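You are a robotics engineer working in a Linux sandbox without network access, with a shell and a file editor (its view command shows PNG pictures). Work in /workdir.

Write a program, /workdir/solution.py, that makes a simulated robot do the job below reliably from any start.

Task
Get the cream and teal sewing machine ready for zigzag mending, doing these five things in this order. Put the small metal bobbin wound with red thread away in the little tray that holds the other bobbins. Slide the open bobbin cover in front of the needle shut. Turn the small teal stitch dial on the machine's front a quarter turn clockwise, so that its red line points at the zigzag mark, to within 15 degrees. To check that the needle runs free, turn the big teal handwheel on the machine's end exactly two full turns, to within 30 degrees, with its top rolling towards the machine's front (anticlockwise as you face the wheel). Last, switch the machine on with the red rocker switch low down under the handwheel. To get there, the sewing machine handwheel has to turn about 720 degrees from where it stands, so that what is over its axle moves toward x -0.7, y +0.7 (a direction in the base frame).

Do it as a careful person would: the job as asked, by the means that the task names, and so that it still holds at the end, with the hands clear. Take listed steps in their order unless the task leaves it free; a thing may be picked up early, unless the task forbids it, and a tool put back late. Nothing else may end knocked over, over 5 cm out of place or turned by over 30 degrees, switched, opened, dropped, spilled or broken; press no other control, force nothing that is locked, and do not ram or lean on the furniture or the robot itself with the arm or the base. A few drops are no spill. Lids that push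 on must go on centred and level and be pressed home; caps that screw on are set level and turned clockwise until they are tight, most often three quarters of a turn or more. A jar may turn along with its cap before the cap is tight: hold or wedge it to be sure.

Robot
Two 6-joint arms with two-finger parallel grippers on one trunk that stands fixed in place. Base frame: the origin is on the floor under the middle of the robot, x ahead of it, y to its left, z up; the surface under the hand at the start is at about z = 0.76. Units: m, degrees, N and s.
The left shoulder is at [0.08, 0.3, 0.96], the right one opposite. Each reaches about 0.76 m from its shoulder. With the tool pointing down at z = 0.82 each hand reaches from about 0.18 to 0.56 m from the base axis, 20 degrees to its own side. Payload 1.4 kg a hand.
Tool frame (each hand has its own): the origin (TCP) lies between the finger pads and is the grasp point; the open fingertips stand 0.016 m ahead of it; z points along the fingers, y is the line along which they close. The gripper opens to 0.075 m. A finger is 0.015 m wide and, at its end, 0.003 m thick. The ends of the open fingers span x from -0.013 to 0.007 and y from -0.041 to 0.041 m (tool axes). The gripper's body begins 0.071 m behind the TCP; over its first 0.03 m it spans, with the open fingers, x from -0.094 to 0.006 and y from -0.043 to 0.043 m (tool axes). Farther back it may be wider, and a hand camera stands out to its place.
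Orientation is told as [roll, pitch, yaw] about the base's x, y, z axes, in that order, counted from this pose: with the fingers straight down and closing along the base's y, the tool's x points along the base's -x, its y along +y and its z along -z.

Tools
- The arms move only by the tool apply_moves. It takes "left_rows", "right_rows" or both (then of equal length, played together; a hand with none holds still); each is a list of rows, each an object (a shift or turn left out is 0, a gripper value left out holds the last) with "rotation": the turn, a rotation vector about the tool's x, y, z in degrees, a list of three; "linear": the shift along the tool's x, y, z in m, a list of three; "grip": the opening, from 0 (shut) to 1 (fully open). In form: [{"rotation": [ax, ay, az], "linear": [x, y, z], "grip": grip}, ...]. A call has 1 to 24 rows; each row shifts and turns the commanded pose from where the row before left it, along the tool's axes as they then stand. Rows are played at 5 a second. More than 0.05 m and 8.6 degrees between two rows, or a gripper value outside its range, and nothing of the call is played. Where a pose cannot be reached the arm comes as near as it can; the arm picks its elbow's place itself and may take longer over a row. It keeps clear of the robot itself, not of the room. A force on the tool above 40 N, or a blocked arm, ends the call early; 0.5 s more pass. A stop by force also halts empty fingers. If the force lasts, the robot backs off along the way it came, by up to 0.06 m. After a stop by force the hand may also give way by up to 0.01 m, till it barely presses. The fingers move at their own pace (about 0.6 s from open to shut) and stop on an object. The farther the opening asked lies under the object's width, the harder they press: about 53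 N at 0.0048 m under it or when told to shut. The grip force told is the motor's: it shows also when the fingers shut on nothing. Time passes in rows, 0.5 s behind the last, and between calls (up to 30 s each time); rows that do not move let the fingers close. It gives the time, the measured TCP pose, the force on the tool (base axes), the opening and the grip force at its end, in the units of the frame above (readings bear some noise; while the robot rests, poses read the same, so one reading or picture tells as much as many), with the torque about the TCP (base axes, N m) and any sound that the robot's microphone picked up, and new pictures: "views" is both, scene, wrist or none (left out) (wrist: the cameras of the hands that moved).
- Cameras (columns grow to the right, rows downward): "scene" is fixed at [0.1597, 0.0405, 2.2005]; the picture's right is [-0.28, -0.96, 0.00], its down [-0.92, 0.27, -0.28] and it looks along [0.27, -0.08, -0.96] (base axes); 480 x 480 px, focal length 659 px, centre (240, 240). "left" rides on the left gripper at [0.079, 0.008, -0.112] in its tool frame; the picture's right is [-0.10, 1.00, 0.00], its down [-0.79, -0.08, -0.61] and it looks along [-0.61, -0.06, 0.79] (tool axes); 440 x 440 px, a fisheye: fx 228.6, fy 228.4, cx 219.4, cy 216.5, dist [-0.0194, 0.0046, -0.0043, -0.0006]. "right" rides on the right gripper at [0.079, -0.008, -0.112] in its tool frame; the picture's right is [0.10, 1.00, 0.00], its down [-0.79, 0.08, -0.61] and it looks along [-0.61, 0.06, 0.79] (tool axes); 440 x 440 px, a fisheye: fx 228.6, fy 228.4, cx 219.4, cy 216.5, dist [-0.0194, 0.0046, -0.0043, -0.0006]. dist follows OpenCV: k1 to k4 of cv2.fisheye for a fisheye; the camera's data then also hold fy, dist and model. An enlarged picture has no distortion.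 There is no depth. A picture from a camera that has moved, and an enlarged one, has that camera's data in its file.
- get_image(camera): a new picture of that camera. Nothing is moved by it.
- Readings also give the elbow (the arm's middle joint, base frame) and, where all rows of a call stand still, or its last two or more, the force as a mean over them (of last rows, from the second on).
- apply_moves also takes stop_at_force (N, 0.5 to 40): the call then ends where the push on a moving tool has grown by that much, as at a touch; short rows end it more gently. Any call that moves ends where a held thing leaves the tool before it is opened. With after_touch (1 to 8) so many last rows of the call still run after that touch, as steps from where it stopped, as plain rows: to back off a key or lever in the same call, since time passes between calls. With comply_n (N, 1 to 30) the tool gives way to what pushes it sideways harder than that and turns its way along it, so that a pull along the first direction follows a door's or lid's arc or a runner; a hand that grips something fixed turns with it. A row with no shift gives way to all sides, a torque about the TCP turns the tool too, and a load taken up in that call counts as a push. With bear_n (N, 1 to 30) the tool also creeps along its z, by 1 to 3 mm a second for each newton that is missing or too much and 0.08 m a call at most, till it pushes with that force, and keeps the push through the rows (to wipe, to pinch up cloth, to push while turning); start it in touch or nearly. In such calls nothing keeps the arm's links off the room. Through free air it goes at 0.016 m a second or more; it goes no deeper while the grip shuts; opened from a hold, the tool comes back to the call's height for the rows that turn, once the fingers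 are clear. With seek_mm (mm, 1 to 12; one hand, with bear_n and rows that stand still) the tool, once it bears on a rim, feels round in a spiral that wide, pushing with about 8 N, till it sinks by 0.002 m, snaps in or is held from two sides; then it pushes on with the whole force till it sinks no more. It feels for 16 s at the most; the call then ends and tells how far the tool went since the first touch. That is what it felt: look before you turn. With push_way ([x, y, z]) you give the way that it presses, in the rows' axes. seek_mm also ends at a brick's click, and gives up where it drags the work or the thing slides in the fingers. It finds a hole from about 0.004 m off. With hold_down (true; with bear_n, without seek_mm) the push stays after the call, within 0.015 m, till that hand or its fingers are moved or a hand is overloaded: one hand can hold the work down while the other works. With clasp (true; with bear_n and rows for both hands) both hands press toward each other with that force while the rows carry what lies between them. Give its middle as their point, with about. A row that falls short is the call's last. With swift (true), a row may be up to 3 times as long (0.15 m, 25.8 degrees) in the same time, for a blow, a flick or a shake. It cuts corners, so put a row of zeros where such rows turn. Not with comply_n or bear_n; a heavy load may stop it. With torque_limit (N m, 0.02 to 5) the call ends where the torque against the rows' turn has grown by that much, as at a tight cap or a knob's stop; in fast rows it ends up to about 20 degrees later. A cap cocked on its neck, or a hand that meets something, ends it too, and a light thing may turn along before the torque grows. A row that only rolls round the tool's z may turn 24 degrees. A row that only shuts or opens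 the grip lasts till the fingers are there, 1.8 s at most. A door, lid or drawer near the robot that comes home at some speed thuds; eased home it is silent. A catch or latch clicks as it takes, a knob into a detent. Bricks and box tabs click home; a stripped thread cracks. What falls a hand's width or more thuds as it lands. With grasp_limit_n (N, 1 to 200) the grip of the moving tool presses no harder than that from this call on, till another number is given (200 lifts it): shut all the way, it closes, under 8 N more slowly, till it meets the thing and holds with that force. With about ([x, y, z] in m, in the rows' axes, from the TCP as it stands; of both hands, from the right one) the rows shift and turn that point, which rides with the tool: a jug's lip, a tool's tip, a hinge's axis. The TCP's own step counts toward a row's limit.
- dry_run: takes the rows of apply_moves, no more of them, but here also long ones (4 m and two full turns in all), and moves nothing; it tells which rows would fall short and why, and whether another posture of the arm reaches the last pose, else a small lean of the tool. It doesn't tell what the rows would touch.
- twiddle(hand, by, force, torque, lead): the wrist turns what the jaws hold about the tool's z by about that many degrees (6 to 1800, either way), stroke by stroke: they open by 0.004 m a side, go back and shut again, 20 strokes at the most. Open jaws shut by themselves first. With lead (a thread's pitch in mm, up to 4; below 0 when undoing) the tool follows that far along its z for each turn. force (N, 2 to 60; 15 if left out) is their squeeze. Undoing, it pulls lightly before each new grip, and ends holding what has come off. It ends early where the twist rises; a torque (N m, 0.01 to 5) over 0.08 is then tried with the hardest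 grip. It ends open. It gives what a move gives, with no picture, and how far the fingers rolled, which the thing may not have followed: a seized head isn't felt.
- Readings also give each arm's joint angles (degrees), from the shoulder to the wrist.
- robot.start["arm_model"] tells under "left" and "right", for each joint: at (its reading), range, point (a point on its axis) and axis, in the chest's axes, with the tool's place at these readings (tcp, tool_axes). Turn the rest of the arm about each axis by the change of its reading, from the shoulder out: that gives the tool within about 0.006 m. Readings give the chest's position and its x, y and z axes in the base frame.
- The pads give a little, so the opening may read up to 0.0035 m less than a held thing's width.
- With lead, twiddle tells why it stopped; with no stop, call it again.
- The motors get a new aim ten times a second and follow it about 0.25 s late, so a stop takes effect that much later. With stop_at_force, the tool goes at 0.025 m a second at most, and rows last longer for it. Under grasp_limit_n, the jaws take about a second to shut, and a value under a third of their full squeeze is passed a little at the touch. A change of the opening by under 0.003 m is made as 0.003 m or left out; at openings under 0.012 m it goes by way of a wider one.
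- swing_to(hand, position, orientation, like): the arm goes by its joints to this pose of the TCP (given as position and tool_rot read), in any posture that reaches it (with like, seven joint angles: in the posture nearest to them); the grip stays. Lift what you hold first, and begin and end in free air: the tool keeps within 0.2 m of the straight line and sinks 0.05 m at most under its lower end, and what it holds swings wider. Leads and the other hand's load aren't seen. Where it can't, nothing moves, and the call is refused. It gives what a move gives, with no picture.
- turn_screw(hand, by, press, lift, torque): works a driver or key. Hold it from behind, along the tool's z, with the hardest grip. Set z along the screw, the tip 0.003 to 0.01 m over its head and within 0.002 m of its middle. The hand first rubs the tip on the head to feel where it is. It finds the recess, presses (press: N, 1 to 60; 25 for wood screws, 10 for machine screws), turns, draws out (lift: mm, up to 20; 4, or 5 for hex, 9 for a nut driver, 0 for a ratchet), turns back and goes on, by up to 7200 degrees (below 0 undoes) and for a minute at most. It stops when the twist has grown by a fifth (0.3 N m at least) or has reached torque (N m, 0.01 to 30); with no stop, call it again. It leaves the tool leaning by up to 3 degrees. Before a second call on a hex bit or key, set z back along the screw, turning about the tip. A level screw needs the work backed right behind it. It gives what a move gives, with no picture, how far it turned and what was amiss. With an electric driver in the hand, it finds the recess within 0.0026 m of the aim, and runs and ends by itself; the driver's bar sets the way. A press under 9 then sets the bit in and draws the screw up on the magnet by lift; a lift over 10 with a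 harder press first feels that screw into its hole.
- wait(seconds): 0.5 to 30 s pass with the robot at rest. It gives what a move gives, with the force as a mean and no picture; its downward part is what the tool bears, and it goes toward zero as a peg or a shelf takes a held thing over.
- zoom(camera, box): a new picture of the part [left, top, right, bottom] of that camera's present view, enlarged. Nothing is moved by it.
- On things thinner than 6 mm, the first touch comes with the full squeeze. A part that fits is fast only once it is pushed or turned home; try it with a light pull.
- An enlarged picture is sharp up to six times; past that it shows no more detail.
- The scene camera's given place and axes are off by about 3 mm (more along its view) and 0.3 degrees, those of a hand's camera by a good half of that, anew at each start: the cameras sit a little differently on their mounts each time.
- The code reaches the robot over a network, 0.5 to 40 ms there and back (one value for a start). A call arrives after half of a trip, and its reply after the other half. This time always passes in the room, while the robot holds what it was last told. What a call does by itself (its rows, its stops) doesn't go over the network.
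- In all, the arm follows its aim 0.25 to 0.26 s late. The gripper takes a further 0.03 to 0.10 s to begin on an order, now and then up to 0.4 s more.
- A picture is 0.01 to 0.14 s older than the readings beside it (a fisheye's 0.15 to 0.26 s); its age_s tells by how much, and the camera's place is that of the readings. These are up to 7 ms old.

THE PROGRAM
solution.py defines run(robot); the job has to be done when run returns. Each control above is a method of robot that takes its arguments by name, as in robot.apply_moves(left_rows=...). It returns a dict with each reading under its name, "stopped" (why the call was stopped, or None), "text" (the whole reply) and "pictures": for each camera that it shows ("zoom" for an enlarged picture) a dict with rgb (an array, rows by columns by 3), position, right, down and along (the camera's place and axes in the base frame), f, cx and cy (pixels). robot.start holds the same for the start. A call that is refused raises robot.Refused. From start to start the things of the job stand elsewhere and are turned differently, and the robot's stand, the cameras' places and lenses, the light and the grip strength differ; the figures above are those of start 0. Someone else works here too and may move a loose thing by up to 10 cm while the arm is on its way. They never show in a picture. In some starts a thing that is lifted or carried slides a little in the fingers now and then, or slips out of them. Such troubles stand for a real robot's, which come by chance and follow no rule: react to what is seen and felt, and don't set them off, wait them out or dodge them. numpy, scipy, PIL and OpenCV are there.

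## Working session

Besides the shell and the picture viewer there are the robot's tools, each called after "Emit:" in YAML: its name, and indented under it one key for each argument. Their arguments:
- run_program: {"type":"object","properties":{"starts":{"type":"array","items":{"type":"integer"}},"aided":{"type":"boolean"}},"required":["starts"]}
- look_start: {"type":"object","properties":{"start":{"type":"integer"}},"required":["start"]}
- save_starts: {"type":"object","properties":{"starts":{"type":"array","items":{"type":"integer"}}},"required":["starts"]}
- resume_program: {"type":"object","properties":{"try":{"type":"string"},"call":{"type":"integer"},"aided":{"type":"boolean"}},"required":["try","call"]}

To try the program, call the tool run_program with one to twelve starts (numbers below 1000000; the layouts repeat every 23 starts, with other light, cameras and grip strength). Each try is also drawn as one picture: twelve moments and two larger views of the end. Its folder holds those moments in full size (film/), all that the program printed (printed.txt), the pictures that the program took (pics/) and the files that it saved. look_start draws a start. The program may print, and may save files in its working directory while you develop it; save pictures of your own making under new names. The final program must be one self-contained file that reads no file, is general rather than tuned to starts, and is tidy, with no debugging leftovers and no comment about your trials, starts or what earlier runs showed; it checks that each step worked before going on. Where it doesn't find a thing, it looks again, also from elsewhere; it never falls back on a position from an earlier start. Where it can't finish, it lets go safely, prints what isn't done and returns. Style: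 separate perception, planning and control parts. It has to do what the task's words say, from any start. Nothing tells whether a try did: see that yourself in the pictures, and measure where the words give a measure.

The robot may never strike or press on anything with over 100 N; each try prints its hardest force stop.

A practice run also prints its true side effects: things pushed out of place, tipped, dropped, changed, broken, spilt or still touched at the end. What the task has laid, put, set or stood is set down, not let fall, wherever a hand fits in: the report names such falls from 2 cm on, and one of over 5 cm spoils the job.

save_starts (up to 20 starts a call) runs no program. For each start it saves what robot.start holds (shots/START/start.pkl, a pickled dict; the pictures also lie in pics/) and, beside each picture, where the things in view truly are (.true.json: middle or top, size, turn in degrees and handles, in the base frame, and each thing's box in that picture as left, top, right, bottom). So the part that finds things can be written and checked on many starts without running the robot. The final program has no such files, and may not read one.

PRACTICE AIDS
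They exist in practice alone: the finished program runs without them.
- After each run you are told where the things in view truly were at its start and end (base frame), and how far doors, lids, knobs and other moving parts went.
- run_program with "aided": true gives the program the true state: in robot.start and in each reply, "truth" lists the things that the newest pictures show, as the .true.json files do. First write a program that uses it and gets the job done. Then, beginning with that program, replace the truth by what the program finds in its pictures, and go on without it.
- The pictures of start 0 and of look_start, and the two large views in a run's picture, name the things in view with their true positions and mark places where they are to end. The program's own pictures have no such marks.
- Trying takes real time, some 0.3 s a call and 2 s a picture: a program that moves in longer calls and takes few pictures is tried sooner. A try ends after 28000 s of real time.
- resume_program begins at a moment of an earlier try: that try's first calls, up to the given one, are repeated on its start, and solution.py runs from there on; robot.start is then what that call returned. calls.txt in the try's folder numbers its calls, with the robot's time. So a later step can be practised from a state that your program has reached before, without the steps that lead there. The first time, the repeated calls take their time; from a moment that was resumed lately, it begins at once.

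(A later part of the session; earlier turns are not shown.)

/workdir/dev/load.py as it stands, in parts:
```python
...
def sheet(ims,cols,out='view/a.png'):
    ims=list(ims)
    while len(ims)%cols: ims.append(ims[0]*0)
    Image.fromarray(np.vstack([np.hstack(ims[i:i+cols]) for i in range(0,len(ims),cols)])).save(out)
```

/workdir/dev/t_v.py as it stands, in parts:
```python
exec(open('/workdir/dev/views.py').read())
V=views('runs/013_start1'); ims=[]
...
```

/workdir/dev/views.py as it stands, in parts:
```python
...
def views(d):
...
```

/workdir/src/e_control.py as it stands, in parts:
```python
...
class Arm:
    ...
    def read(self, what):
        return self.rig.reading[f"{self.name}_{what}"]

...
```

```bash
cd /workdir; cat src/d_planning.py src/e_control.py
```

```text
# --------------------------------------------------------------------------------------
# Planning
# --------------------------------------------------------------------------------------

JOINT_LOW = vec(-148, -88, 16, -88, 2, -118)
JOINT_HIGH = vec(173, 118, 175, 88, 178, 118)
LEVEL_TOOL = np.array([Z * -1, Y, X]).T
TIP = vec(0, 0, 0.016)
FULL_GAP = 0.075
CAMERA, SIGHT_LINE = vec(0.079, 0, -0.112), unit((-0.31, 0, 0.95))

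OBSTACLES = {
    **MACHINE_BOXES,
    "desk": ((-0.47, -0.9, 0.0), (0.3, 1.0, DESK)),
    "wall": ((0.17, -1.0, 0.0), (0.6, 1.2, 2.0)),
    "spools": ((-0.29, -0.3, DESK), (-0.21, -0.05, 0.814)),
    "pin cushion": ((-0.21, -0.3, DESK), (-0.02, -0.16, 0.803)),
    "clothes": ((-0.025, -0.4, DESK), (0.2, -0.088, 0.847)),
    "far end": ((-0.14, 0.44, DESK), (0.2, 0.7, 0.87)),
}


def aimed(azimuth, dip, roll=0.0):
    """Tool axes with the fingers pointing to an azimuth and dipped below the level."""
    return rot(Z * azimuth) @ rot(Y * dip) @ LEVEL_TOOL @ rot(Z * roll)


def tip_at(point, R):
    """The tool pose that puts the middle of the fingertips at a point."""
    return Pose(point - R @ TIP, R)


def line(start, end, step=0.01, turn=3.0):
    """Poses on the straight way from one pose to another, without the first."""
    twist = start.twist_to(end)
    count = max(1, math.ceil(max(norm(twist[:3]) / step, norm(twist[3:]) / turn)))
    return [start.nudged(twist * k / count) for k in range(1, count + 1)]


def joint_line(start, end, step=4.0):
    count = max(1, math.ceil(np.abs(end - start).max() / step))
    return [start + (end - start) * k / count for k in range(1, count + 1)]


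def joint_margin(q):
    """Degrees left to the nearest end of a joint's range."""
    return float(min((q - JOINT_LOW).min(), (JOINT_HIGH - q).min()))


class Chain:
    """The kinematics of one arm in the base frame; `sign` is 1 on the right, -1 on the left."""
    SHOULDER, UPPER, FORE, LINK = 0.02, 0.264, vec(0.245, 0, 0.06), 0.074
    HAND = vec(0.044, 0, 0.1663)

    def __init__(self, sign):
        self.sign, self.root = sign, vec(0.06, -0.3 * sign, 0.96)

    def links(self, q):
        """The elbow's and both wrist joints' places, and the tool's pose."""
        R = rot(Z * self.sign * q[0])
        place, places = self.root + R @ X * self.SHOULDER, []
        for turn, link in zip(q[1:4] - (90, 0, 0), (X * self.UPPER, self.FORE, X * self.LINK)):
            R = R @ rot(Y * turn)
            place = place + R @ link
            places.append(place)
        R = R @ rot(Z * self.sign * (90 - q[4])) @ rot(X * self.sign * q[5]) @ LEVEL_TOOL
        return places, Pose(place + R @ self.HAND, R)

    def pose(self, q):
        return self.links(q)[1]

    def joints(self, pose):
        """The joint angles, elbow up, that give a pose; beyond the reach, a straight elbow."""
        wrist = pose(-self.HAND) - self.root
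        heading = math.degrees(math.atan2(wrist[1], wrist[0]))
        R = rot(Z * -heading) @ pose.R @ LEVEL_TOOL.T
        pitch, yaw = math.atan2(-R[2, 0], R[0, 0]), math.asin(np.clip(R[1, 0], -1, 1))
        roll = math.atan2(-R[1, 2], R[1, 1])
        out = math.hypot(*wrist[:2]) - self.SHOULDER - self.LINK * math.cos(pitch)
        up = wrist[2] + self.LINK * math.sin(pitch)
        fore = norm(self.FORE)
        cosine = (out ** 2 + up ** 2 - self.UPPER ** 2 - fore ** 2) / (2 * self.UPPER * fore)
        cosine = np.clip(cosine, -1, 1)
        bend = math.acos(cosine)
        rise = math.atan2(up, out) + math.atan2(fore * math.sin(bend), self.UPPER + fore * cosine)
        elbow = bend + math.atan2(self.FORE[2], self.FORE[0])
        rise, elbow, pitch, yaw, roll = np.degrees([rise, elbow, pitch, yaw, roll])
        return vec(self.sign * heading, 90 - rise, elbow, wrap(pitch + rise - elbow),
                   90 - self.sign * yaw, self.sign * roll)

    def jacobian(self, q):
        """The tool's twist for a degree of each joint."""
        here = self.pose(q)
        return np.array([here.twist_to(self.pose(q + 0.01 * e)) for e in np.eye(6)]).T / 0.01


def hand_balls(gap, tips):
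    """Balls (x, y, z, radius) that cover the hand, with or without its fingertips."""
    half = gap / 2
    balls = [(0.088, 0, -0.125, 0.022), (0.045, 0, -0.14, 0.015), (-0.044, 0, -0.125, 0.037)]
    for side in (-1, 1):
        balls += [(x, side * 0.038, z, 0.005) for x in (-0.09, -0.044, 0.002)
                  for z in (-0.07, -0.1)]
        balls += [(x, side * (half + 0.008), z, 0.008) for x, z in
                  ((-0.084, -0.056), (-0.06, -0.04), (-0.04, -0.025), (0, -0.03), (0, -0.055))]
        if tips:
            balls += [(x, side * (half + 0.001), z, 0.002) for x, z in
                      ((-0.005, 0.014), (0.005, 0.014), (-0.021, 0.0), (0.005, -0.008))]
    return np.array(balls)


class Room:
    """Where the machine stands in the base frame, and the boxes to keep clear of."""

    def __init__(self, station):
        self.station, self.boxes = station, dict(OBSTACLES)

    def clearance(self, chain, q, gap=FULL_GAP, tips=True, but=None):
        boxes = np.array([box for name, box in self.boxes.items() if name != but])
        (elbow, outer, wrist), tool = chain.links(q)
        balls = hand_balls(gap, tips)
        arm = [elbow + (outer - elbow) * share for share in (0, 0.25, 0.5, 0.75, 1)] + [wrist]
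        centres = self.station.inverse(np.vstack([tool(balls[:, :3]), arm]))
        distances = box_distance(centres[:, None], boxes[:, 0], boxes[:, 1]).min(axis=1)
        return float(np.min(distances - np.r_[balls[:, 3], [0.04] * len(arm)]))

    def strain(self, chain, poses, space, **hand):
        """What it costs to work near the joints' ends or nearer than `space` to anything."""
        postures = [chain.joints(self.station @ pose) for pose in poses]
        margin = min(map(joint_margin, postures))
        if margin < 4:
            return np.inf
        least = min(self.clearance(chain, q, **hand) for q in postures)
        if least < 0.2 * space:
            return np.inf
        elbow = min(q[2] for q in postures) - JOINT_LOW[2]
        return 60 * (max(0, 1 - margin / 15) ** 2 + max(0, 1 - elbow / 30) ** 2
                     + 2 * max(0, 1 - least / space) ** 2)

    def path(self, chain, start, goal, gap, margin=0.035):
        """Postures from one to another, by a detour if the direct way comes near anything."""
        def detours(q):
            tool, front = chain.pose(q), self.station.R @ -X
            shifts = (0.06 * Z, -0.06 * tool.R @ Z, 0.12 * Z - 0.06 * tool.R @ Z,
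                      0.08 * Z + 0.12 * front, 0.2 * Z + 0.1 * front)
            options = [chain.joints(tool.shifted(shift)) for shift in shifts]
            return [[]] + [[option] for option in options if joint_margin(option) > 2]

        def length(stops):
            return np.abs(np.diff(stops, axis=0)).max(axis=1).sum()

        needed = min(margin, *(self.clearance(chain, q, gap) - 0.003 for q in (start, goal)))
        routes = [[start, *first, *last, goal] for first in detours(start) for last in detours(goal)]
        best = (-np.inf, None)
        for stops in sorted(routes, key=length):
            path = sum((joint_line(a, b) for a, b in zip(stops, stops[1:])), [])
            least = min(self.clearance(chain, q, gap) for q in path)
            if least >= needed:
                return path
            best = max(best, (least, path), key=lambda option: option[0])
        return best[1] if best[0] > 0.4 * needed else None


def ranked(options, cost):
    """The options of finite cost, the cheapest first."""
    costs = [cost(option) for option in options]
    return [options[k] for k in np.argsort(costs) if np.isfinite(costs[k])]


def distinct(poses, apart, most=4):
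    """The first poses that are turned well apart from each other."""
    kept = []
    for pose in poses:
        if len(kept) < most and all(norm(other.twist_to(pose)[3:]) > apart for other in kept):
            kept.append(pose)
    return kept


def angle_between(a, b):
    return math.degrees(math.acos(np.clip(unit(a) @ unit(b), -1, 1)))


def viewpoints(room, chain, joints, focus, facing, distance=0.2):
    """Hand poses from which the camera sees a point from about one side, the best first."""
    def cost(pose):
        slant = angle_between(-facing, pose.R @ SIGHT_LINE)
        way = np.abs(chain.joints(room.station @ pose) - joints).max()
        return np.inf if slant > 55 else slant + 0.1 * way + room.strain(chain, [pose], 0.05)

    turns = itertools.product(range(-60, 91, 15), range(-15, 91, 15), range(-90, 91, 45))
    views = [Pose(focus - R @ (CAMERA + distance * SIGHT_LINE), R)
             for R in itertools.starmap(aimed, turns)]
    return distinct(ranked(views, cost), 28)


def pushing_poses(room, chain, point, way, travel, but=None):
    """Hand poses that set the shut fingertips on a point to push it, the best first."""
    def cost(pose):
        slant = angle_between(way, pose.R @ Z)
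        if slant > 66:
            return np.inf
        stages = [pose.shifted(way * along) for along in (-0.02, 0, travel + 0.004)]
        return slant + room.strain(chain, stages, 0.025, gap=0, tips=False, but=but)

    heading = round(math.degrees(math.atan2(way[1], way[0])))
    turns = itertools.product(range(heading - 65, heading + 66, 5), range(0, 51, 5),
                              range(-105, 106, 15))
    poses = [Pose(point - R @ leading_corner(R, way), R) for R in itertools.starmap(aimed, turns)]
    return distinct(ranked(poses, cost), 15)


def leading_corner(R, way):
    """The point of the fingertips' edge that is foremost along a way, in tool axes."""
    return TIP + X * 0.006 * np.clip(5 * way @ R @ X, -1, 1)


@dataclass(eq=False)
class KnobGrip:
    """A pinch across a knob, tilted off its axis, and the angles between which it can turn."""
    knob: Knob
    tilt: float
    first: float = 0.0
    last: float = 0.0

    def pose(self, angle, back=0.0):
        inward, pad = self.knob.inward, vec(-0.002, 0, 0.004)
        R = np.array([-Z, np.cross(Z, inward), inward]).T @ rot(Y * -self.tilt)
        ahead = max(inward @ R @ (TIP + X * x - pad) for x in (-0.006, 0.006))
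        centre = self.knob.face + inward * (self.knob.height - 0.005 - ahead)
        return self.turned(Pose(centre - R @ (pad + Z * back), R), angle)

    def turned(self, pose, angle):
        return pose.turned_about(self.knob.face, self.knob.axis * angle)


def knob_grips(room, chain, knob, wanted=100):
    """Ways to pinch a knob with their costs; long strokes, small tilts and ease cost least."""
    options, angles = [], np.arange(-200, 201, 5)
    for tilt in range(-30, 71, 10):
        costs = [room.strain(chain, [KnobGrip(knob, tilt).pose(angle)], 0.02, tips=False,
                             but=knob.name) for angle in angles]
        for first, last in itertools.combinations(range(len(angles)), 2):
            span, worst = angles[last] - angles[first], max(costs[first:last + 1])
            if 20 <= span <= wanted and worst < 60:
                options.append((0.3 * abs(tilt) + 0.4 * worst - span,
                                KnobGrip(knob, tilt, angles[first], angles[last])))
    best = {}
    for cost, grip in sorted(options, key=lambda option: option[0]):
        best.setdefault(grip.tilt, (cost, grip))
    return list(best.values())

# --------------------------------------------------------------------------------------
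# Control
# --------------------------------------------------------------------------------------

FINGERS_DOWN = np.diag([-1.0, 1.0, -1.0])
JOINT_LAG = vec(0.15, 0.6, 0.45, 0.4, 0.18, 0.28)
JOINT_STIFFNESS = vec(80, 80, 80, 15, 15, 15)
LINK_GIVE = 0.0003
LOST = (0.01,) * 3 + (3.5,) * 3


class Trouble(Exception):
    """A step can't go on as planned."""


class Rig:
    """The robot, its latest readings, and where the machine stands in its base frame."""

    def __init__(self, robot):
        self.robot, self.reading, self.room = robot, robot.start, Room(Pose())
        self.left, self.right = Arm(self, "left", -1), Arm(self, "right", 1)

    def call(self, control, **arguments):
        try:
            return getattr(self.robot, control)(**arguments)
        except self.robot.Refused as refusal:
            raise Trouble(f"the robot refused {control}: {refusal}") from refusal

    def move(self, control, **arguments):
        self.reading = self.call(control, **arguments)
        return self.reading["stopped"]

    def make_way_for(self, arm):
        (self.left if arm is self.right else self.right).park()

    def picture(self, camera, carrier=None, box=None):
        if box is None:
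            return Picture(self.call("get_image", camera=camera)["pictures"][camera], carrier)
        return Picture(self.call("zoom", camera=camera, box=box)["pictures"]["zoom"], carrier, 1.5)


class Arm:
    """One arm. Poses are true ones in the machine frame: the readings plus `error`."""

    def __init__(self, rig, name, sign):
        self.rig, self.name, self.chain = rig, name, Chain(sign)
        self.aim = self.joints
        self.rest = self.chain.joints(Pose((0.3, -0.38 * sign, 1.04), aimed(0, 60)))
        self.error, self.sighted = np.zeros(6), None
        self.lens = Picture(rig.reading["pictures"][name], self.reported)
        self.mount_shift = Pose()

    def read(self, what):
        return self.rig.reading[f"{self.name}_{what}"]

    @property
    def reported(self):
        turn = Rotation.from_euler("xyz", self.read("tool_rot"), degrees=True).as_matrix()
        return Pose(self.read("position"), turn @ FINGERS_DOWN)

    @property
    def joints(self):
        return np.delete(np.array(self.read("joint angles"), float), 2)

    @property
    def gap(self):
        return self.read("finger_gap")

    @property
    def pose(self):
        return (self.rig.room.station.inverse @ self.reported).nudged(self.error)

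    @property
    def tip(self):
        return self.pose(TIP)

    def posture(self, pose):
        """The joint readings at which the hand has this pose."""
        wanted = self.rig.room.station @ pose.nudged(-self.error)
        q = np.clip(self.chain.joints(wanted), JOINT_LOW + 1, JOINT_HIGH - 1)
        if norm(self.chain.pose(q).p - wanted.p) > 0.015:
            raise Trouble(f"the {self.name} arm doesn't reach that far")
        return q

    def play(self, aims, grip=None, rest=1, **options):
        """Commands joint angles, a row each; tells whether the robot stopped it early."""
        rows, poses = [], [self.chain.pose(q) for q in [self.aim, *aims]]
        for start, end in zip(poses, poses[1:]):
            steps = [start] + line(start, end, 0.045, 8.0)
            for step in (a.inverse @ b for a, b in zip(steps, steps[1:])):
                rows.append({"linear": step.p.tolist(), "rotation": rotvec(step.R).tolist()})
        rows += [{"linear": [0, 0, 0]} for _ in range(rest)]
        if grip is not None:
            rows[0]["grip"] = float(np.clip(grip / FULL_GAP, 0, 1))
        for k in range(0, len(rows), 24):
            if self.rig.move("apply_moves", **{f"{self.name}_rows": rows[k:k + 24]}, **options):
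                self.aim = self.joints
                return True
        self.aim = ([self.aim] + list(aims))[-1]
        return False

    def follow(self, path, offset=0.0, **options):
        """Runs through postures, each joint's command leading by what its friction takes."""
        aims, last = [], self.joints
        lead = np.clip(self.aim - offset - last, -JOINT_LAG, JOINT_LAG)
        for q in path:
            lead = np.clip(lead + 5 * (q - last), -JOINT_LAG, JOINT_LAG)
            aims.append(q + lead + offset)
            last = q
        return self.play(aims, **options)

    def trace(self, poses, **options):
        if self.follow([self.posture(pose) for pose in poses], **options):
            raise Trouble(f"the {self.name} hand met something")

    def settle(self, pose, tolerance=0.0012, tries=4):
        """Takes up what the joints still lack of a pose."""
        target = self.posture(pose)
        for _ in range(tries):
            if norm(self.tip - pose(TIP)) < tolerance:
                break
            lack, lead = target - self.joints, self.aim - self.joints
            way = np.sign(lack)
            aim = target + way * np.clip(way * lead, 0.7 * JOINT_LAG, 3 * JOINT_LAG + 1)
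            if self.play([np.where(np.abs(lack) > 0.07, aim, self.aim)]):
                raise Trouble(f"the {self.name} hand met something")

    def glide(self, pose, step=0.01, tolerance=0.0012, **options):
        """Moves the hand along a straight line through free air."""
        self.trace(line(self.pose, pose, step), **options)
        self.settle(pose, tolerance)

    def travel(self, pose, **options):
        """Moves the hand to a pose, round whatever is in the way."""
        path = self.rig.room.path(self.chain, self.joints, self.posture(pose), self.gap)
        if path is None:
            raise Trouble(f"no free way for the {self.name} arm")
        if self.follow(path, **options):
            raise Trouble(f"the {self.name} arm met something")

    def withdraw(self, distance):
        self.trace(line(self.pose, self.pose @ Pose(-Z * distance)))

    def park(self):
        if np.abs(self.joints - self.rest).max() > 10:
            self.travel((self.rig.room.station.inverse @ self.chain.pose(self.rest)).nudged(self.error))

    def grip(self, gap, **options):
        self.play([], grip=gap, **options)

    def pictures(self, focus, half=75, wide=True):
        """The hand camera's whole view, and an enlarged one round a point."""
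        boxes = [None] * wide + [self.lens.box_round(self.pose, focus, half)]
        pictures = [self.rig.picture(self.name, self.reported, box) for box in boxes]
        for picture in pictures:
            picture.mount = self.mount_shift @ picture.mount
            picture.hide_hand(self.gap)
        return pictures

    @property
    def carrier(self):
        """The hand as believed, the less surely the farther it went since it last sighted."""
        way = np.inf if self.sighted is None else np.abs(self.joints - self.sighted).max()
        return Thing([], self.pose, tuple(np.multiply(LOST, min(1.0, 0.2 + way / 80))))

    def learn(self, fit):
        """Takes the hand's true pose from a fit."""
        self.error = (self.rig.room.station.inverse @ self.reported).twist_to(fit.pose(fit.carrier))
        self.sighted = self.joints

    def sight(self, focus, names, things=(), half=75):
        """Looks at the machine and corrects the hand's pose; None if the parts aren't found."""
        carrier = self.carrier
        fit = Fit(self.pictures(focus, half), carrier, [make_machine(), *things])
        fit.search(round(30 * carrier.slack[0] / LOST[0]) + 4)
        if not fit.sees(*names):
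            return None
        self.learn(fit)
        return fit

    def inspect(self, focus, facing, measure, what):
        """Looks from one place after another until a measurement comes of it."""
        for pose in viewpoints(self.rig.room, self.chain, self.joints, focus, facing):
            self.travel(pose)
            result = measure()
            if result is not None:
                return result
        raise Trouble(f"can't make out {what}")

    def line_up(self, pose, focus, names, things=()):
        """Settles at a pose by sight, looking again after any larger correction."""
        for _ in range(3):
            fit = self.sight(focus, names, things)
            if fit is None:
                raise Trouble(f"lost sight of the {names[0]}")
            miss = norm(self.tip - pose(TIP))
            self.glide(pose)
            if miss < 0.008:
                return fit
        raise Trouble(f"can't line up with the {names[0]}")

    def press(self, pose, force):
        """Holds the hand at a pose while its fingertips push with a force."""
        q = self.posture(pose.shifted(LINK_GIVE * force))
        force = self.rig.room.station.R @ force
        jacobian = self.chain.jacobian(q)
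        torques = (np.degrees(jacobian[:3].T @ force)
                   + jacobian[3:].T @ np.cross(self.chain.pose(q).R @ TIP, force))
        aim = q + np.degrees(torques / JOINT_STIFFNESS)
        if self.play(joint_line(self.aim, aim, 1.0), rest=2):
            raise Trouble(f"the {self.name} hand was stopped while pushing")
```

```bash
cd /workdir; cat src/f_job.py; for f in dev/mk.sh dev/load.py dev/x_common.py dev/x3.py dev/x4.py dev/views.py dev/replay.py dev/r1.py dev/fake.py; do echo "#### $f"; cat $f; done
```

```text
# --------------------------------------------------------------------------------------
# The job
# --------------------------------------------------------------------------------------

class TurnKnob:
    """Turns a knob in strokes, and keeps count of its angle by the mark on its face."""
    BATCH, SLACK, STAND_OFF = 255.0, 4.0, 0.055

    def __init__(self, rig, knob, goal, tolerance, arms):
        self.rig, self.knob, self.goal, self.tolerance, self.arms = rig, knob, goal, tolerance, arms
        self.arm = self.grip = self.mark = None
        self.turned = self.uncounted = 0.0

    def read_mark(self):
        arm, knob = self.arm, self.knob
        if angle_between(knob.face - arm.pose(CAMERA), knob.inward) > 68:
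            return None
        fit = arm.sight(knob.face, [knob.name])
        return fit and mark_angle(fit.pictures[-1], arm.pose, knob)

    def count(self):
        mark = None if self.mark is None else self.read_mark()
        if mark is None:
            mark = self.arm.inspect(self.knob.face, -self.knob.inward, self.read_mark,
                                    f"the mark on the {self.knob.name}")
        if self.mark is not None:
            self.turned += self.uncounted / 2 + wrap(mark - self.mark - self.uncounted / 2)
        print('count',round(self.turned,1),round(self.uncounted,1),self.rig.reading['clock'])
        self.mark, self.uncounted = mark, 0.0

    def take_hold(self):
        self.arm.grip(0, grasp_limit_n=25)
        if abs(self.arm.gap - self.knob.width) > 0.005:
            raise Trouble(f"the fingers missed the {self.knob.name}")

    def feel_stroke(self, size):
        """Turns in short steps, each from where the knob holds the hand; gives the postures."""
        arm, first = self.arm, self.arm.pose
        track, steps = [arm.joints], math.ceil(abs(size) / 16)
        for k in range(1, steps + 1):
            step = size * k / steps - first.twist_to(arm.pose)[3:] @ self.knob.axis
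            arm.trace([self.grip.turned(arm.pose, step * share) for share in (1 / 3, 2 / 3, 1)])
            track += joint_line(track[-1], arm.joints, 5.0)
            print('  F',arm.read('wrist_force'),((self.grip.turned(first,size*k/steps).inverse(arm.pose.p))*1000).round(1),self.rig.reading.get('sound',''))
        return track

    def turn(self, by):
        arm, grip, knob = self.arm, self.grip, self.knob
        strokes = math.ceil(abs(by) / (grip.last - grip.first - self.SLACK))
        size = by / strokes + math.copysign(self.SLACK, by)
        start = (grip.first + grip.last - size) / 2
        arm.travel(grip.pose(start, self.STAND_OFF), grip=FULL_GAP)
        arm.line_up(grip.pose(start, self.STAND_OFF), knob.face, [knob.name])
        arm.glide(grip.pose(start), tolerance=0.002)
        track = None
        for _ in range(strokes):
            if track:
                arm.follow(track[::-1])
            self.take_hold()
            self.uncounted += size
            if track:
                arm.follow(track)
                print('  F',arm.read('wrist_force'),arm.gap)
            else:
                track = self.feel_stroke(size)
            arm.grip(FULL_GAP)
        arm.withdraw(self.STAND_OFF)

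    def do(self, attempt):
        options = [(cost, arm, grip) for arm in self.arms
                   for cost, grip in knob_grips(self.rig.room, arm.chain, self.knob)]
        if not options:
            raise Trouble(f"the {self.knob.name} is out of reach")
        options.sort(key=lambda option: option[0])
        _, self.arm, self.grip = options[attempt % len(options)]
        print(self.arm.name,self.grip.tilt,self.grip.first,self.grip.last)
        self.rig.make_way_for(self.arm)
        self.count()
        for _ in range(7):
            lack = self.goal - self.turned
            if abs(lack) < self.tolerance:
                return
            self.turn(lack / math.ceil(abs(lack) / self.BATCH))
            self.count()
        raise Trouble(f"the {self.knob.name} doesn't follow the hand")
#### dev/mk.sh
#!/bin/bash
# mk.sh experiment.py -> solution.py
cd /workdir; cat src/[a-z]_*.py "$@" > solution.py; python -c "import ast;ast.parse(open('solution.py').read())"
#### dev/load.py
import glob,pickle,json,sys,time
for f in sorted(glob.glob('/workdir/src/[a-z]_*.py')): exec(compile(open(f).read(),f,'exec'))
from PIL import Image
np.set_printoptions(precision=4,suppress=True,linewidth=160)
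def true_station(T):
    w=[t for t in T if 'handwheel' in t['name']][0]
    ym=unit(-np.array(w['axis']));xm=np.cross(ym,[0,0,1])
    return Pose(np.array(w['pivot'])*[1,1,0],np.array([xm,ym,[0,0,1]]).T)
def draw(fit,k,size=480):
    pic=fit.pictures[k]; z=size/pic.size; im=cv2.resize(pic.rgb*(.75+.25*pic.free[...,None]),(size,size),interpolation=cv2.INTER_CUBIC).clip(0,255).astype(np.uint8)
    for m in fit._outlines(pic):
        for u in m.pixels*z: cv2.circle(im,(int(u[0]*8-4),int(u[1]*8-4)),8,(255,0,255),-1,cv2.LINE_AA,3)
    return im
def sheet(ims,cols,out='view/a.png'):
    ims=list(ims)
    while len(ims)%cols: ims.append(ims[0]*0)
    Image.fromarray(np.vstack([np.hstack(ims[i:i+cols]) for i in range(0,len(ims),cols)])).save(out)
#### dev/x_common.py

import pickle
np.set_printoptions(precision=4, suppress=True, linewidth=160)
def true_station(T):
    w=[t for t in T if 'handwheel' in t['name']][0]
    ym=unit(-np.array(w['axis']));xm=np.cross(ym,[0,0,1])
    return Pose(np.array(w['pivot'])*[1,1,0],np.array([xm,ym,[0,0,1]]).T)
def now(robot,name,cam='scene'):
    r=robot.get_image(camera=cam)
    return [t.get('now') for t in r.get('truth',[]) if name in t['name']]
def setup(robot):
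    rig=Rig(robot); rig.room=Room(true_station(robot.start['truth']))
    for arm in (rig.left,rig.right): arm.trace(line(arm.pose,arm.pose.shifted(.08*Z),.025))
    return rig
def sight(arm,focus,things=None,reach=25):
    things=things or [make_machine()]
    fit=Fit(arm.pictures(focus),arm.carrier,things).search(reach)
    arm.learn(fit); print('look',(arm.error[:3]*1000).round(1),arm.error[3:].round(1),fit.support('wheel','dial','head','switch','tab'))
    return fit

class Recorder:
    def __init__(s,robot): s._r=robot; s.start=robot.start; s.Refused=robot.Refused; s.log=[]
    def __getattr__(s,name):
        def f(**k):
            r=getattr(s._r,name)(**k); s.log.append((name,k,r)); return r
        return f
    def save(s):
        def small(r):
            r=dict(r); r['pictures']={n:{**p,'rgb':cv2.imencode('.png',np.asarray(p['rgb'],np.uint8))[1]} for n,p in r.get('pictures',{}).items()}; return r
        pickle.dump([('start',{},small(s.start))]+[(n,k,small(r)) for n,k,r in s.log],open('rec.pkl','wb'))
def run(robot):
    import traceback
    rec=Recorder(robot)
    try: main(rec)
    except Exception: print(traceback.format_exc()[-600:])
    finally: rec.save()
#### dev/x3.py

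def push(arm, pose, way, travel, most=24):
    force, along = 2.0, 0.0
    while force <= most:
        arm.press(pose.shifted(way * along), way * force)
        d = arm.tip - pose(TIP); gone = way @ d - LINK_GIVE * force
        t=arm.rig.reading['text']; extra=[l for l in t.split('\n') if 'click' in l or 'sound' in l or 'hear' in l]
        print(' N',force,'along',round(along*1e3),'d',(d*1e3).round(1),'F',(arm.rig.room.station.R.T@arm.read('wrist_force')).round(1),extra, [k for k in arm.rig.reading if 'sound' in k or 'hear' in k])
        if extra: break
        if gone < along - 0.003 or along >= travel:
            force += 3
        along = min(max(along, gone + 0.006), travel)
    arm.press(pose.shifted(way * along), way * 0.0)

def main(robot):
    rig=setup(robot)
    arm=rig.left; rig.make_way_for(arm); rig.room.boxes['tray']=((-.33,.32,.76),(-.17,.42,.777))
    P=TAB_SHUT-X*COVER_TRAVEL; pose=pushing_poses(rig.room,arm.chain,P,X,COVER_TRAVEL,'cover')[0]
    cover=[replace(make_cover(COVER_TRAVEL),slack=(.002,0,0,0,0,0))]
    arm.travel(pose@Pose(-.06*Z)); arm.line_up(pose@Pose(-.03*Z),P,['tab'],cover)
    arm.glide(pose.shifted(-.008*X),grip=0); f=arm.sight(P,['tab'],cover); print(f and f.state.round(1),(arm.tip-pose(TIP))*1e3); arm.glide(pose.shifted(-.004*X))
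    push(arm,pose,X,COVER_TRAVEL,14); arm.withdraw(.05); arm.grip(FULL_GAP)
    f=arm.sight(TAB_SHUT,['tab'],[replace(make_cover(0),slack=(.01,0,0,0,0,0))]); print(f and (f.pose(f.things[1]).p,f.covariance[-1,-1]**.5*10),now(robot,'cover','left'))
    TurnKnob(rig,DIAL,90,5,[rig.left,rig.right]).do(0); print(now(robot,'dial'))
    arm=rig.right; rig.make_way_for(arm)
    P=SWITCH_FACE+vec(0,-.001,.008); pose=pushing_poses(rig.room,arm.chain,P,Y,0)[0]
    arm.travel(pose@Pose(-.08*Z)); arm.line_up(pose@Pose(-.04*Z),P,['switch'])
    arm.glide(pose@Pose(-.012*Z),grip=0); f=arm.sight(P,['switch']); print(f and f.state.round(1)); arm.glide(pose.shifted(-.003*Y))
    push(arm,pose,Y,.002,30); arm.withdraw(.04); arm.sight(P,['switch'],half=45); print(now(robot,'switch','right'))
    arm.withdraw(.04); arm.grip(FULL_GAP)
    for v in viewpoints(rig.room,arm.chain,arm.joints,P,unit((-1,-.6,.3)))[:2]:
        arm.travel(v); arm.sight(P,['switch'],half=45)
    arm.park()
#### dev/x4.py
def main(robot):
    rig=setup(robot); arm=rig.left; rig.make_way_for(arm); rig.room.boxes['tray']=((-.33,.2,.76),(-.17,.42,.777))
    b=[t for t in robot.start['truth'] if t['name']=='bobbin'][0]; B=rig.room.station.inverse(b['centre']); print(B)
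    arm.park()
    S=Picture(robot.start['pictures']['scene'])
    rig.picture('scene')
    for P,h in(((-.25,.3,.77),75),((-.05,.2,.95),110)): rig.picture('scene',box=S.box_round(rig.room.station.inverse,vec(*P),h))
    tab=TAB_SHUT-X*.03; T=vec(-.25,.37,.77); H=vec(-.05,.34,.95)
    for P,facing,d,n in ((B,(0,0,1),.24,1),(B,(-.4,0,1),.19,2),(T,(0,0,1),.22,2),(T,(-.6,-.3,1),.2,1),(tab,(-1,0,.1),.2,2),(tab,(-1,0,1.2),.2,2),(tab,(-1,-.7,.6),.2,1),(tab,(-1,.7,.6),.2,1),(H,(-1,0,0),.26,1),(H,(-1,.8,.3),.27,1),(H,(-1,-.6,-.2),.26,1),(H+.07*Z,(-1,0,.8),.27,1)):
        for v in viewpoints(rig.room,arm.chain,arm.joints,P,unit(facing),d)[:n]:
            try: arm.travel(v); arm.pictures(P,85)
            except Trouble as t: print(t)
    arm.park()
#### dev/views.py
exec(open('/workdir/dev/replay.py').read())
def views(d):
    "yields dict(cam,pics,pose,gap,B,S) for each wide+zoom pair of a recorded aided run"
    R=Replay(d); S=true_station(R.start['truth']); r=R.start; out=[]
    b=[t for t in R.start['truth'] if t['name']=='bobbin' and t['centre'][2]<.768]; B=S.inverse(b[0]['centre']) if b else None
    for name,k,rep in R.log[1:]:
        rep=R.big(rep)
        if name not in('get_image','zoom'): r=rep; continue
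        h=k['camera']
        P=Pose() if h=='scene' else Pose(r[h+'_position'],Rotation.from_euler('xyz',r[h+'_tool_rot'],degrees=True).as_matrix()@FINGERS_DOWN)
        p=Picture(rep['pictures'][h if name=='get_image' else 'zoom'],P,1 if name=='get_image' else 1.5)
        if h!='scene': p.hide_hand(r[h+'_finger_gap'])
        if name=='get_image': out.append(dict(cam=h,pics=[p],pose=S.inverse@P,B=B,S=S,run=d,q=None if h=='scene' else np.delete(r[h+'_joint angles'],2),gap=r.get(h+'_finger_gap')))
        else: out[-1]['pics'].append(p)
    return out
#### dev/replay.py
"replay.py run_dir [src files...]: replays a recorded run; FITS holds all finished fits"
exec(open('/workdir/dev/load.py').read())
class End(BaseException): pass
class Replay:
    class Refused(Exception): pass
    def __init__(s,d):
        s.log=pickle.load(open(d+'/rec.pkl','rb')); s.k=0; s.start=s.big(s.log[0][2])
    def big(s,r):
        r=dict(r); r['pictures']={n:{**p,'rgb':cv2.imdecode(p['rgb'],1)} for n,p in r['pictures'].items()}; return r
    def __getattr__(s,name):
        def f(**k):
            s.k+=1
            if s.k>=len(s.log) or s.log[s.k][0]!=name: print('replay ends at',s.k,name); raise End
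            return s.big(s.log[s.k][2])
        return f
FITS=[]
_init=Fit.__init__
def init(self,*a,**k): _init(self,*a,**k); FITS.append(self)
Fit.__init__=init
def replay(d,fn):
    FITS.clear()
    try: fn(Replay(d))
    except End: pass
    except Trouble as t: print('trouble',t)
def summary(f):
    names=sorted({m.part.name for m in f.matches})
    return ' '.join(f'{n}:{f.support(n)[0]}/{f.support(n)[1]:.2f}' for n in names)+' state '+str(f.state.round(1))
#### dev/r1.py
exec(open('/workdir/dev/replay.py').read())
exec(open('dev/x_common.py').read()); exec(open(sys.argv[1]).read())
ims=[]
import io,contextlib
with contextlib.redirect_stdout(io.StringIO()): replay(sys.argv[2],main)
for k,f in enumerate(FITS): print(k,summary(f))
for k in sys.argv[3:]: ims+=[draw(FITS[int(k)],j,400) for j in range(len(FITS[int(k)].pictures))]
if ims: sheet(ims,4)
#### dev/fake.py
STANDS=[(0.58,-0.226,-45),(0.651,-0.156,-45),(0.62,0,0),(0.72,-0.05,0),(0.67,0.05,0),(0.67,-0.15,0),(0.77,-0.05,0),(0.72,0,0),(0.72,-0.1,0),(0.67,-0.05,0)]
class FR:
    start=pickle.load(open('shots/0/start.pkl','rb'))
def fake(st):
    rig=Rig(FR); rig.room=Room(flat_pose(*st)); rig.room.boxes['tray']=((-.33,.32,.76),(-.17,.42,.777)); return rig
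def angles_of(R):
    z=R[:,2]; az=math.degrees(math.atan2(z[1],z[0])); dip=math.degrees(math.asin(np.clip(-z[2],-1,1))); 
    return tuple(int(round(a)) for a in (az,dip,Pose(R=aimed(az,dip).T@R).yaw))
```

```bash
cd /workdir; cat dev/ba.py | head -80; cat > dev/t_sv.py <<'E'
exec(open('/workdir/dev/views.py').read())
V=views(sys.argv[1]); ims=[]
idx=[int(a) for a in sys.argv[3:]] or range(len(V))
for k in idx:
    v=V[k]; p=v['pics'][int(sys.argv[2])]
    im=cv2.resize(p.rgb,(400,400),interpolation=cv2.INTER_CUBIC).clip(0,255).astype(np.uint8); cv2.putText(im,str(k),(5,20),0,.7,(255,255,0),2); ims.append(im)
sheet(ims,4)
E
python dev/t_sv.py runs/013_start4 -1
```

```text
exec(open('/workdir/dev/track0.py').read())
from PIL import Image
import sys,glob,os,json
P0=dict(wr=.035,wy=-.022,wb=.003,dr=.019,dx=-.09,db=.0015,sw=.010,sh=.014,sy=-.008,sy2=-.006,tx0=-.152,tx1=-.138,tw=.014,tz0=.827,tz1=.838,
 hx=.056,hy0=.30,hy1=.378,hz0=.918,hz1=1.055,hr=.014,gr=.008,gx=-.06,rx=.018,ry=.122,rz=1.07,rr=.020,rz0=1.052,wy0=-.002,hx1=.06,dx0=-.071,rz1=1.0,lx=-.07,ly=.057,lw=.025,lz0=.872,lz1=.897,kx=-.066,kw=.005,kh=.007,
 trw=.045,trl=.075,trz=.772,trr=.008,trb=.002,br=.0102)
P=dict(P0)
if os.path.exists('dev/params.json') and 'fresh' not in sys.argv: P.update(json.load(open('dev/params.json')))
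def tray_shape(l,w,r,z,b):
    pts=[]
    for zz,ins in((z-.0015,0),(z,.0015),(.7605,b)):
        for sx in(-1,1):
            for sy in(-1,1):
                for a in np.linspace(0,np.pi/2,5): pts.append([sx*(l-r+(r-ins)*np.cos(a)),sy*(w-r+(r-ins)*np.sin(a)),zz])
    return np.array(pts)
def parts(P,B):
    g=P
    sw=rounded_box((-.02-g['sw'],-.008,.805-g['sh']),(-.02+g['sw'],.002,.805+g['sh']),.0015)
    sw[:,1]=np.where(sw[:,1]<-.004,sw[:,1]+.008+(g['sy']+g['sy2'])/2+(g['sy']-g['sy2'])/2*np.sign(sw[:,2]-.805),0)
    return dict(
    wheel=(turned_shape((0,0,1),Y,[(g['wy0'],g['wr']),(g['wy']+g['wb'],g['wr']),(g['wy'],g['wr']-g['wb'])]),.25),
    dial=(turned_shape((0,.057,.96),X,[(g['dx0'],g['dr']),(g['dx']+g['db'],g['dr']),(g['dx'],g['dr']-g['db'])]),.25),
    switch=(sw,-.4),
    tab=(rounded_box((g['tx0'],.34-g['tw'],g['tz0']),(g['tx1'],.34+g['tw'],g['tz1']),.002),.2),
    head=(rounded_box((-g['hx'],g['hy0'],g['hz0']),(g['hx1'],g['hy1'],g['hz1']),g['hr']),.2),
    go=(turned_shape((0,.338,.95),X,[(-.056,g['gr']),(g['gx'],g['gr'])]),-.25),
    ring=(turned_shape((g['rx'],g['ry'],0),Z,[(g['rz0'],g['rr']),(g['rz'],g['rr'])]),.25),
    lcd=(np.array([[g['lx'],g['ly']+a*g['lw'],z] for a in(-1,1) for z in(g['lz0'],g['lz1'])]),.06),
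    slider=(rounded_box((g['kx'],.232-g['kw'],1.011-g['kh']),(-.055,.232+g['kw'],1.011+g['kh']),.0015),.2),
    tray=(tray_shape(g['trl'],g['trw'],g['trr'],g['trz'],g['trb'])+[-.25,.37,0],.14),
    bob=(turned_shape(B*[1,1,0],Z,[(.772,g['br'])],16),.08),
    **{f'tb{i}':(turned_shape((-.25+a,.37+b,0),Z,[(.776,g['br'])],16),-.06) for i,(a,b) in enumerate([(-.051,-.02),(-.051,.02),(.051,-.02),(.051,.02)])})
BOXES=[((-.066,.004,.84),(.066,.112,1.045)),((-.052,.1,.975),(.052,.302,1.048)),((-.092,.004,.765),(.092,.416,.832))]
def hand_mask(pic,mount,gap):
    m=np.zeros((pic.size,pic.size),np.uint8); g=gap/2
    hulls=[np.array([(x,s*(g+y),z) for x,y,z in [(-.009,-.001,.018),(.007,-.001,.018),(.007,.004,.018),(-.009,.004,.018),(.007,-.001,-.06),(.007,.025,-.06),(-.085,-.001,-.06),(-.085,.025,-.06)]]) for s in(-1,1)]
    hulls+=[rounded_box((-.094,-.062,-.095),(.008,.062,-.06)),rounded_box((-.075,-.032,-.2),(-.012,.032,-.09))]
    for H in hulls:
        t=np.linspace(0,1,6)[:,None,None,None]; Q=(H[None,:,None]*t+H[None,None]*(1-t)).reshape(-1,3)
        Q=mount.inverse(Q); Q=Q[Q[:,2]>0.005]
        cv2.fillConvexPoly(m,cv2.convexHull(np.clip(pic.project(Q),-3000,3000).astype(np.int32)),1)
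    return cv2.dilate(m,np.ones((7,7),np.uint8))
class Obs:
    def __init__(s,D,e):
        s.cam=e['cam']; s.pics=[Picture(c) for c in e['pics']]; s.B=D['B']; s.Mi=Pose(D['o'],D['M']).inverse; s.r=e['r']
        s.base=s.pics[0].pose if s.cam=='scene' else read_pose(e['r'],s.cam)
        s.mount=s.base.inverse@s.pics[0].pose; s.x=np.zeros(6)
        s.sig=np.array([.004]*3+[.4]*3) if s.cam=='scene' else np.array([.012]*3+[4]*3)
        for p in s.pics:
            p.mask=np.zeros((p.size,p.size),np.uint8) if s.cam=='scene' else hand_mask(p,s.mount,e['r'][s.cam+'_finger_gap'])
            if p.dist is not None:
                yy,xx=np.mgrid[:p.size,:p.size]; p.mask[np.hypot(xx-p.c[0],yy-p.c[1])>232]=1
            p.mask[:3]=p.mask[-3:]=1;p.mask[:,:3]=p.mask[:,-3:]=1
    def T(s,x): return s.Mi@s.base.nudged(x)@s.mount
    def samples(s,PT,pic,name):
        T=s.T(s.x); o=outline(T.inverse(PT[name][0]),pic,3)
        if o is None: return None
        (i,j,f),Q,u,n=o; Qm=T(Q); ui=np.clip(u,0,pic.size-1).astype(int)
        v=(pic.mask[ui[:,1],ui[:,0]]==0)&~hidden(Qm,T.p,BOXES if name not in('lcd',) else BOXES)
        if v.sum()<5: return None
        return i[v],j[v],f[v],u[v],n[v],np.linalg.norm(Q[v],axis=1)
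    def coarse(s,PT,R=26):
        pic=s.pics[0]; s.m=[]; tt=cv2.GaussianBlur(tint(pic.rgb),(0,0),.8)
        sh=np.mgrid[-R:R+1,-R:R+1].reshape(2,-1).T.astype(float)
        for name in ('wheel','dial','switch','tab','head','tray','ring'):
            o=s.samples(PT,pic,name)
            if o is None: continue
            i,j,f,u,n,d=o
            U=u[None]+sh[:,None]
            S=np.clip((pic.sample(U-2.5*n,tt)-pic.sample(U+2.5*n,tt))/PT[name][1],-1,1).mean(1)
            b=S.argmax()
            if S[b]>.45:
                for ax in np.eye(2): s.m.append((pic,name,i,j,f,u+sh[b],np.tile(ax,(len(u),1)),np.full(len(u),1/2/np.sqrt(len(u)))))
    def measure(s,PT,reach):
        s.m=[]
        for pic in s.pics:
            k=pic.f[0]/s.pics[0].f[0]
            for name in PT:
                o=s.samples(PT,pic,name)
                if o is None: continue
```

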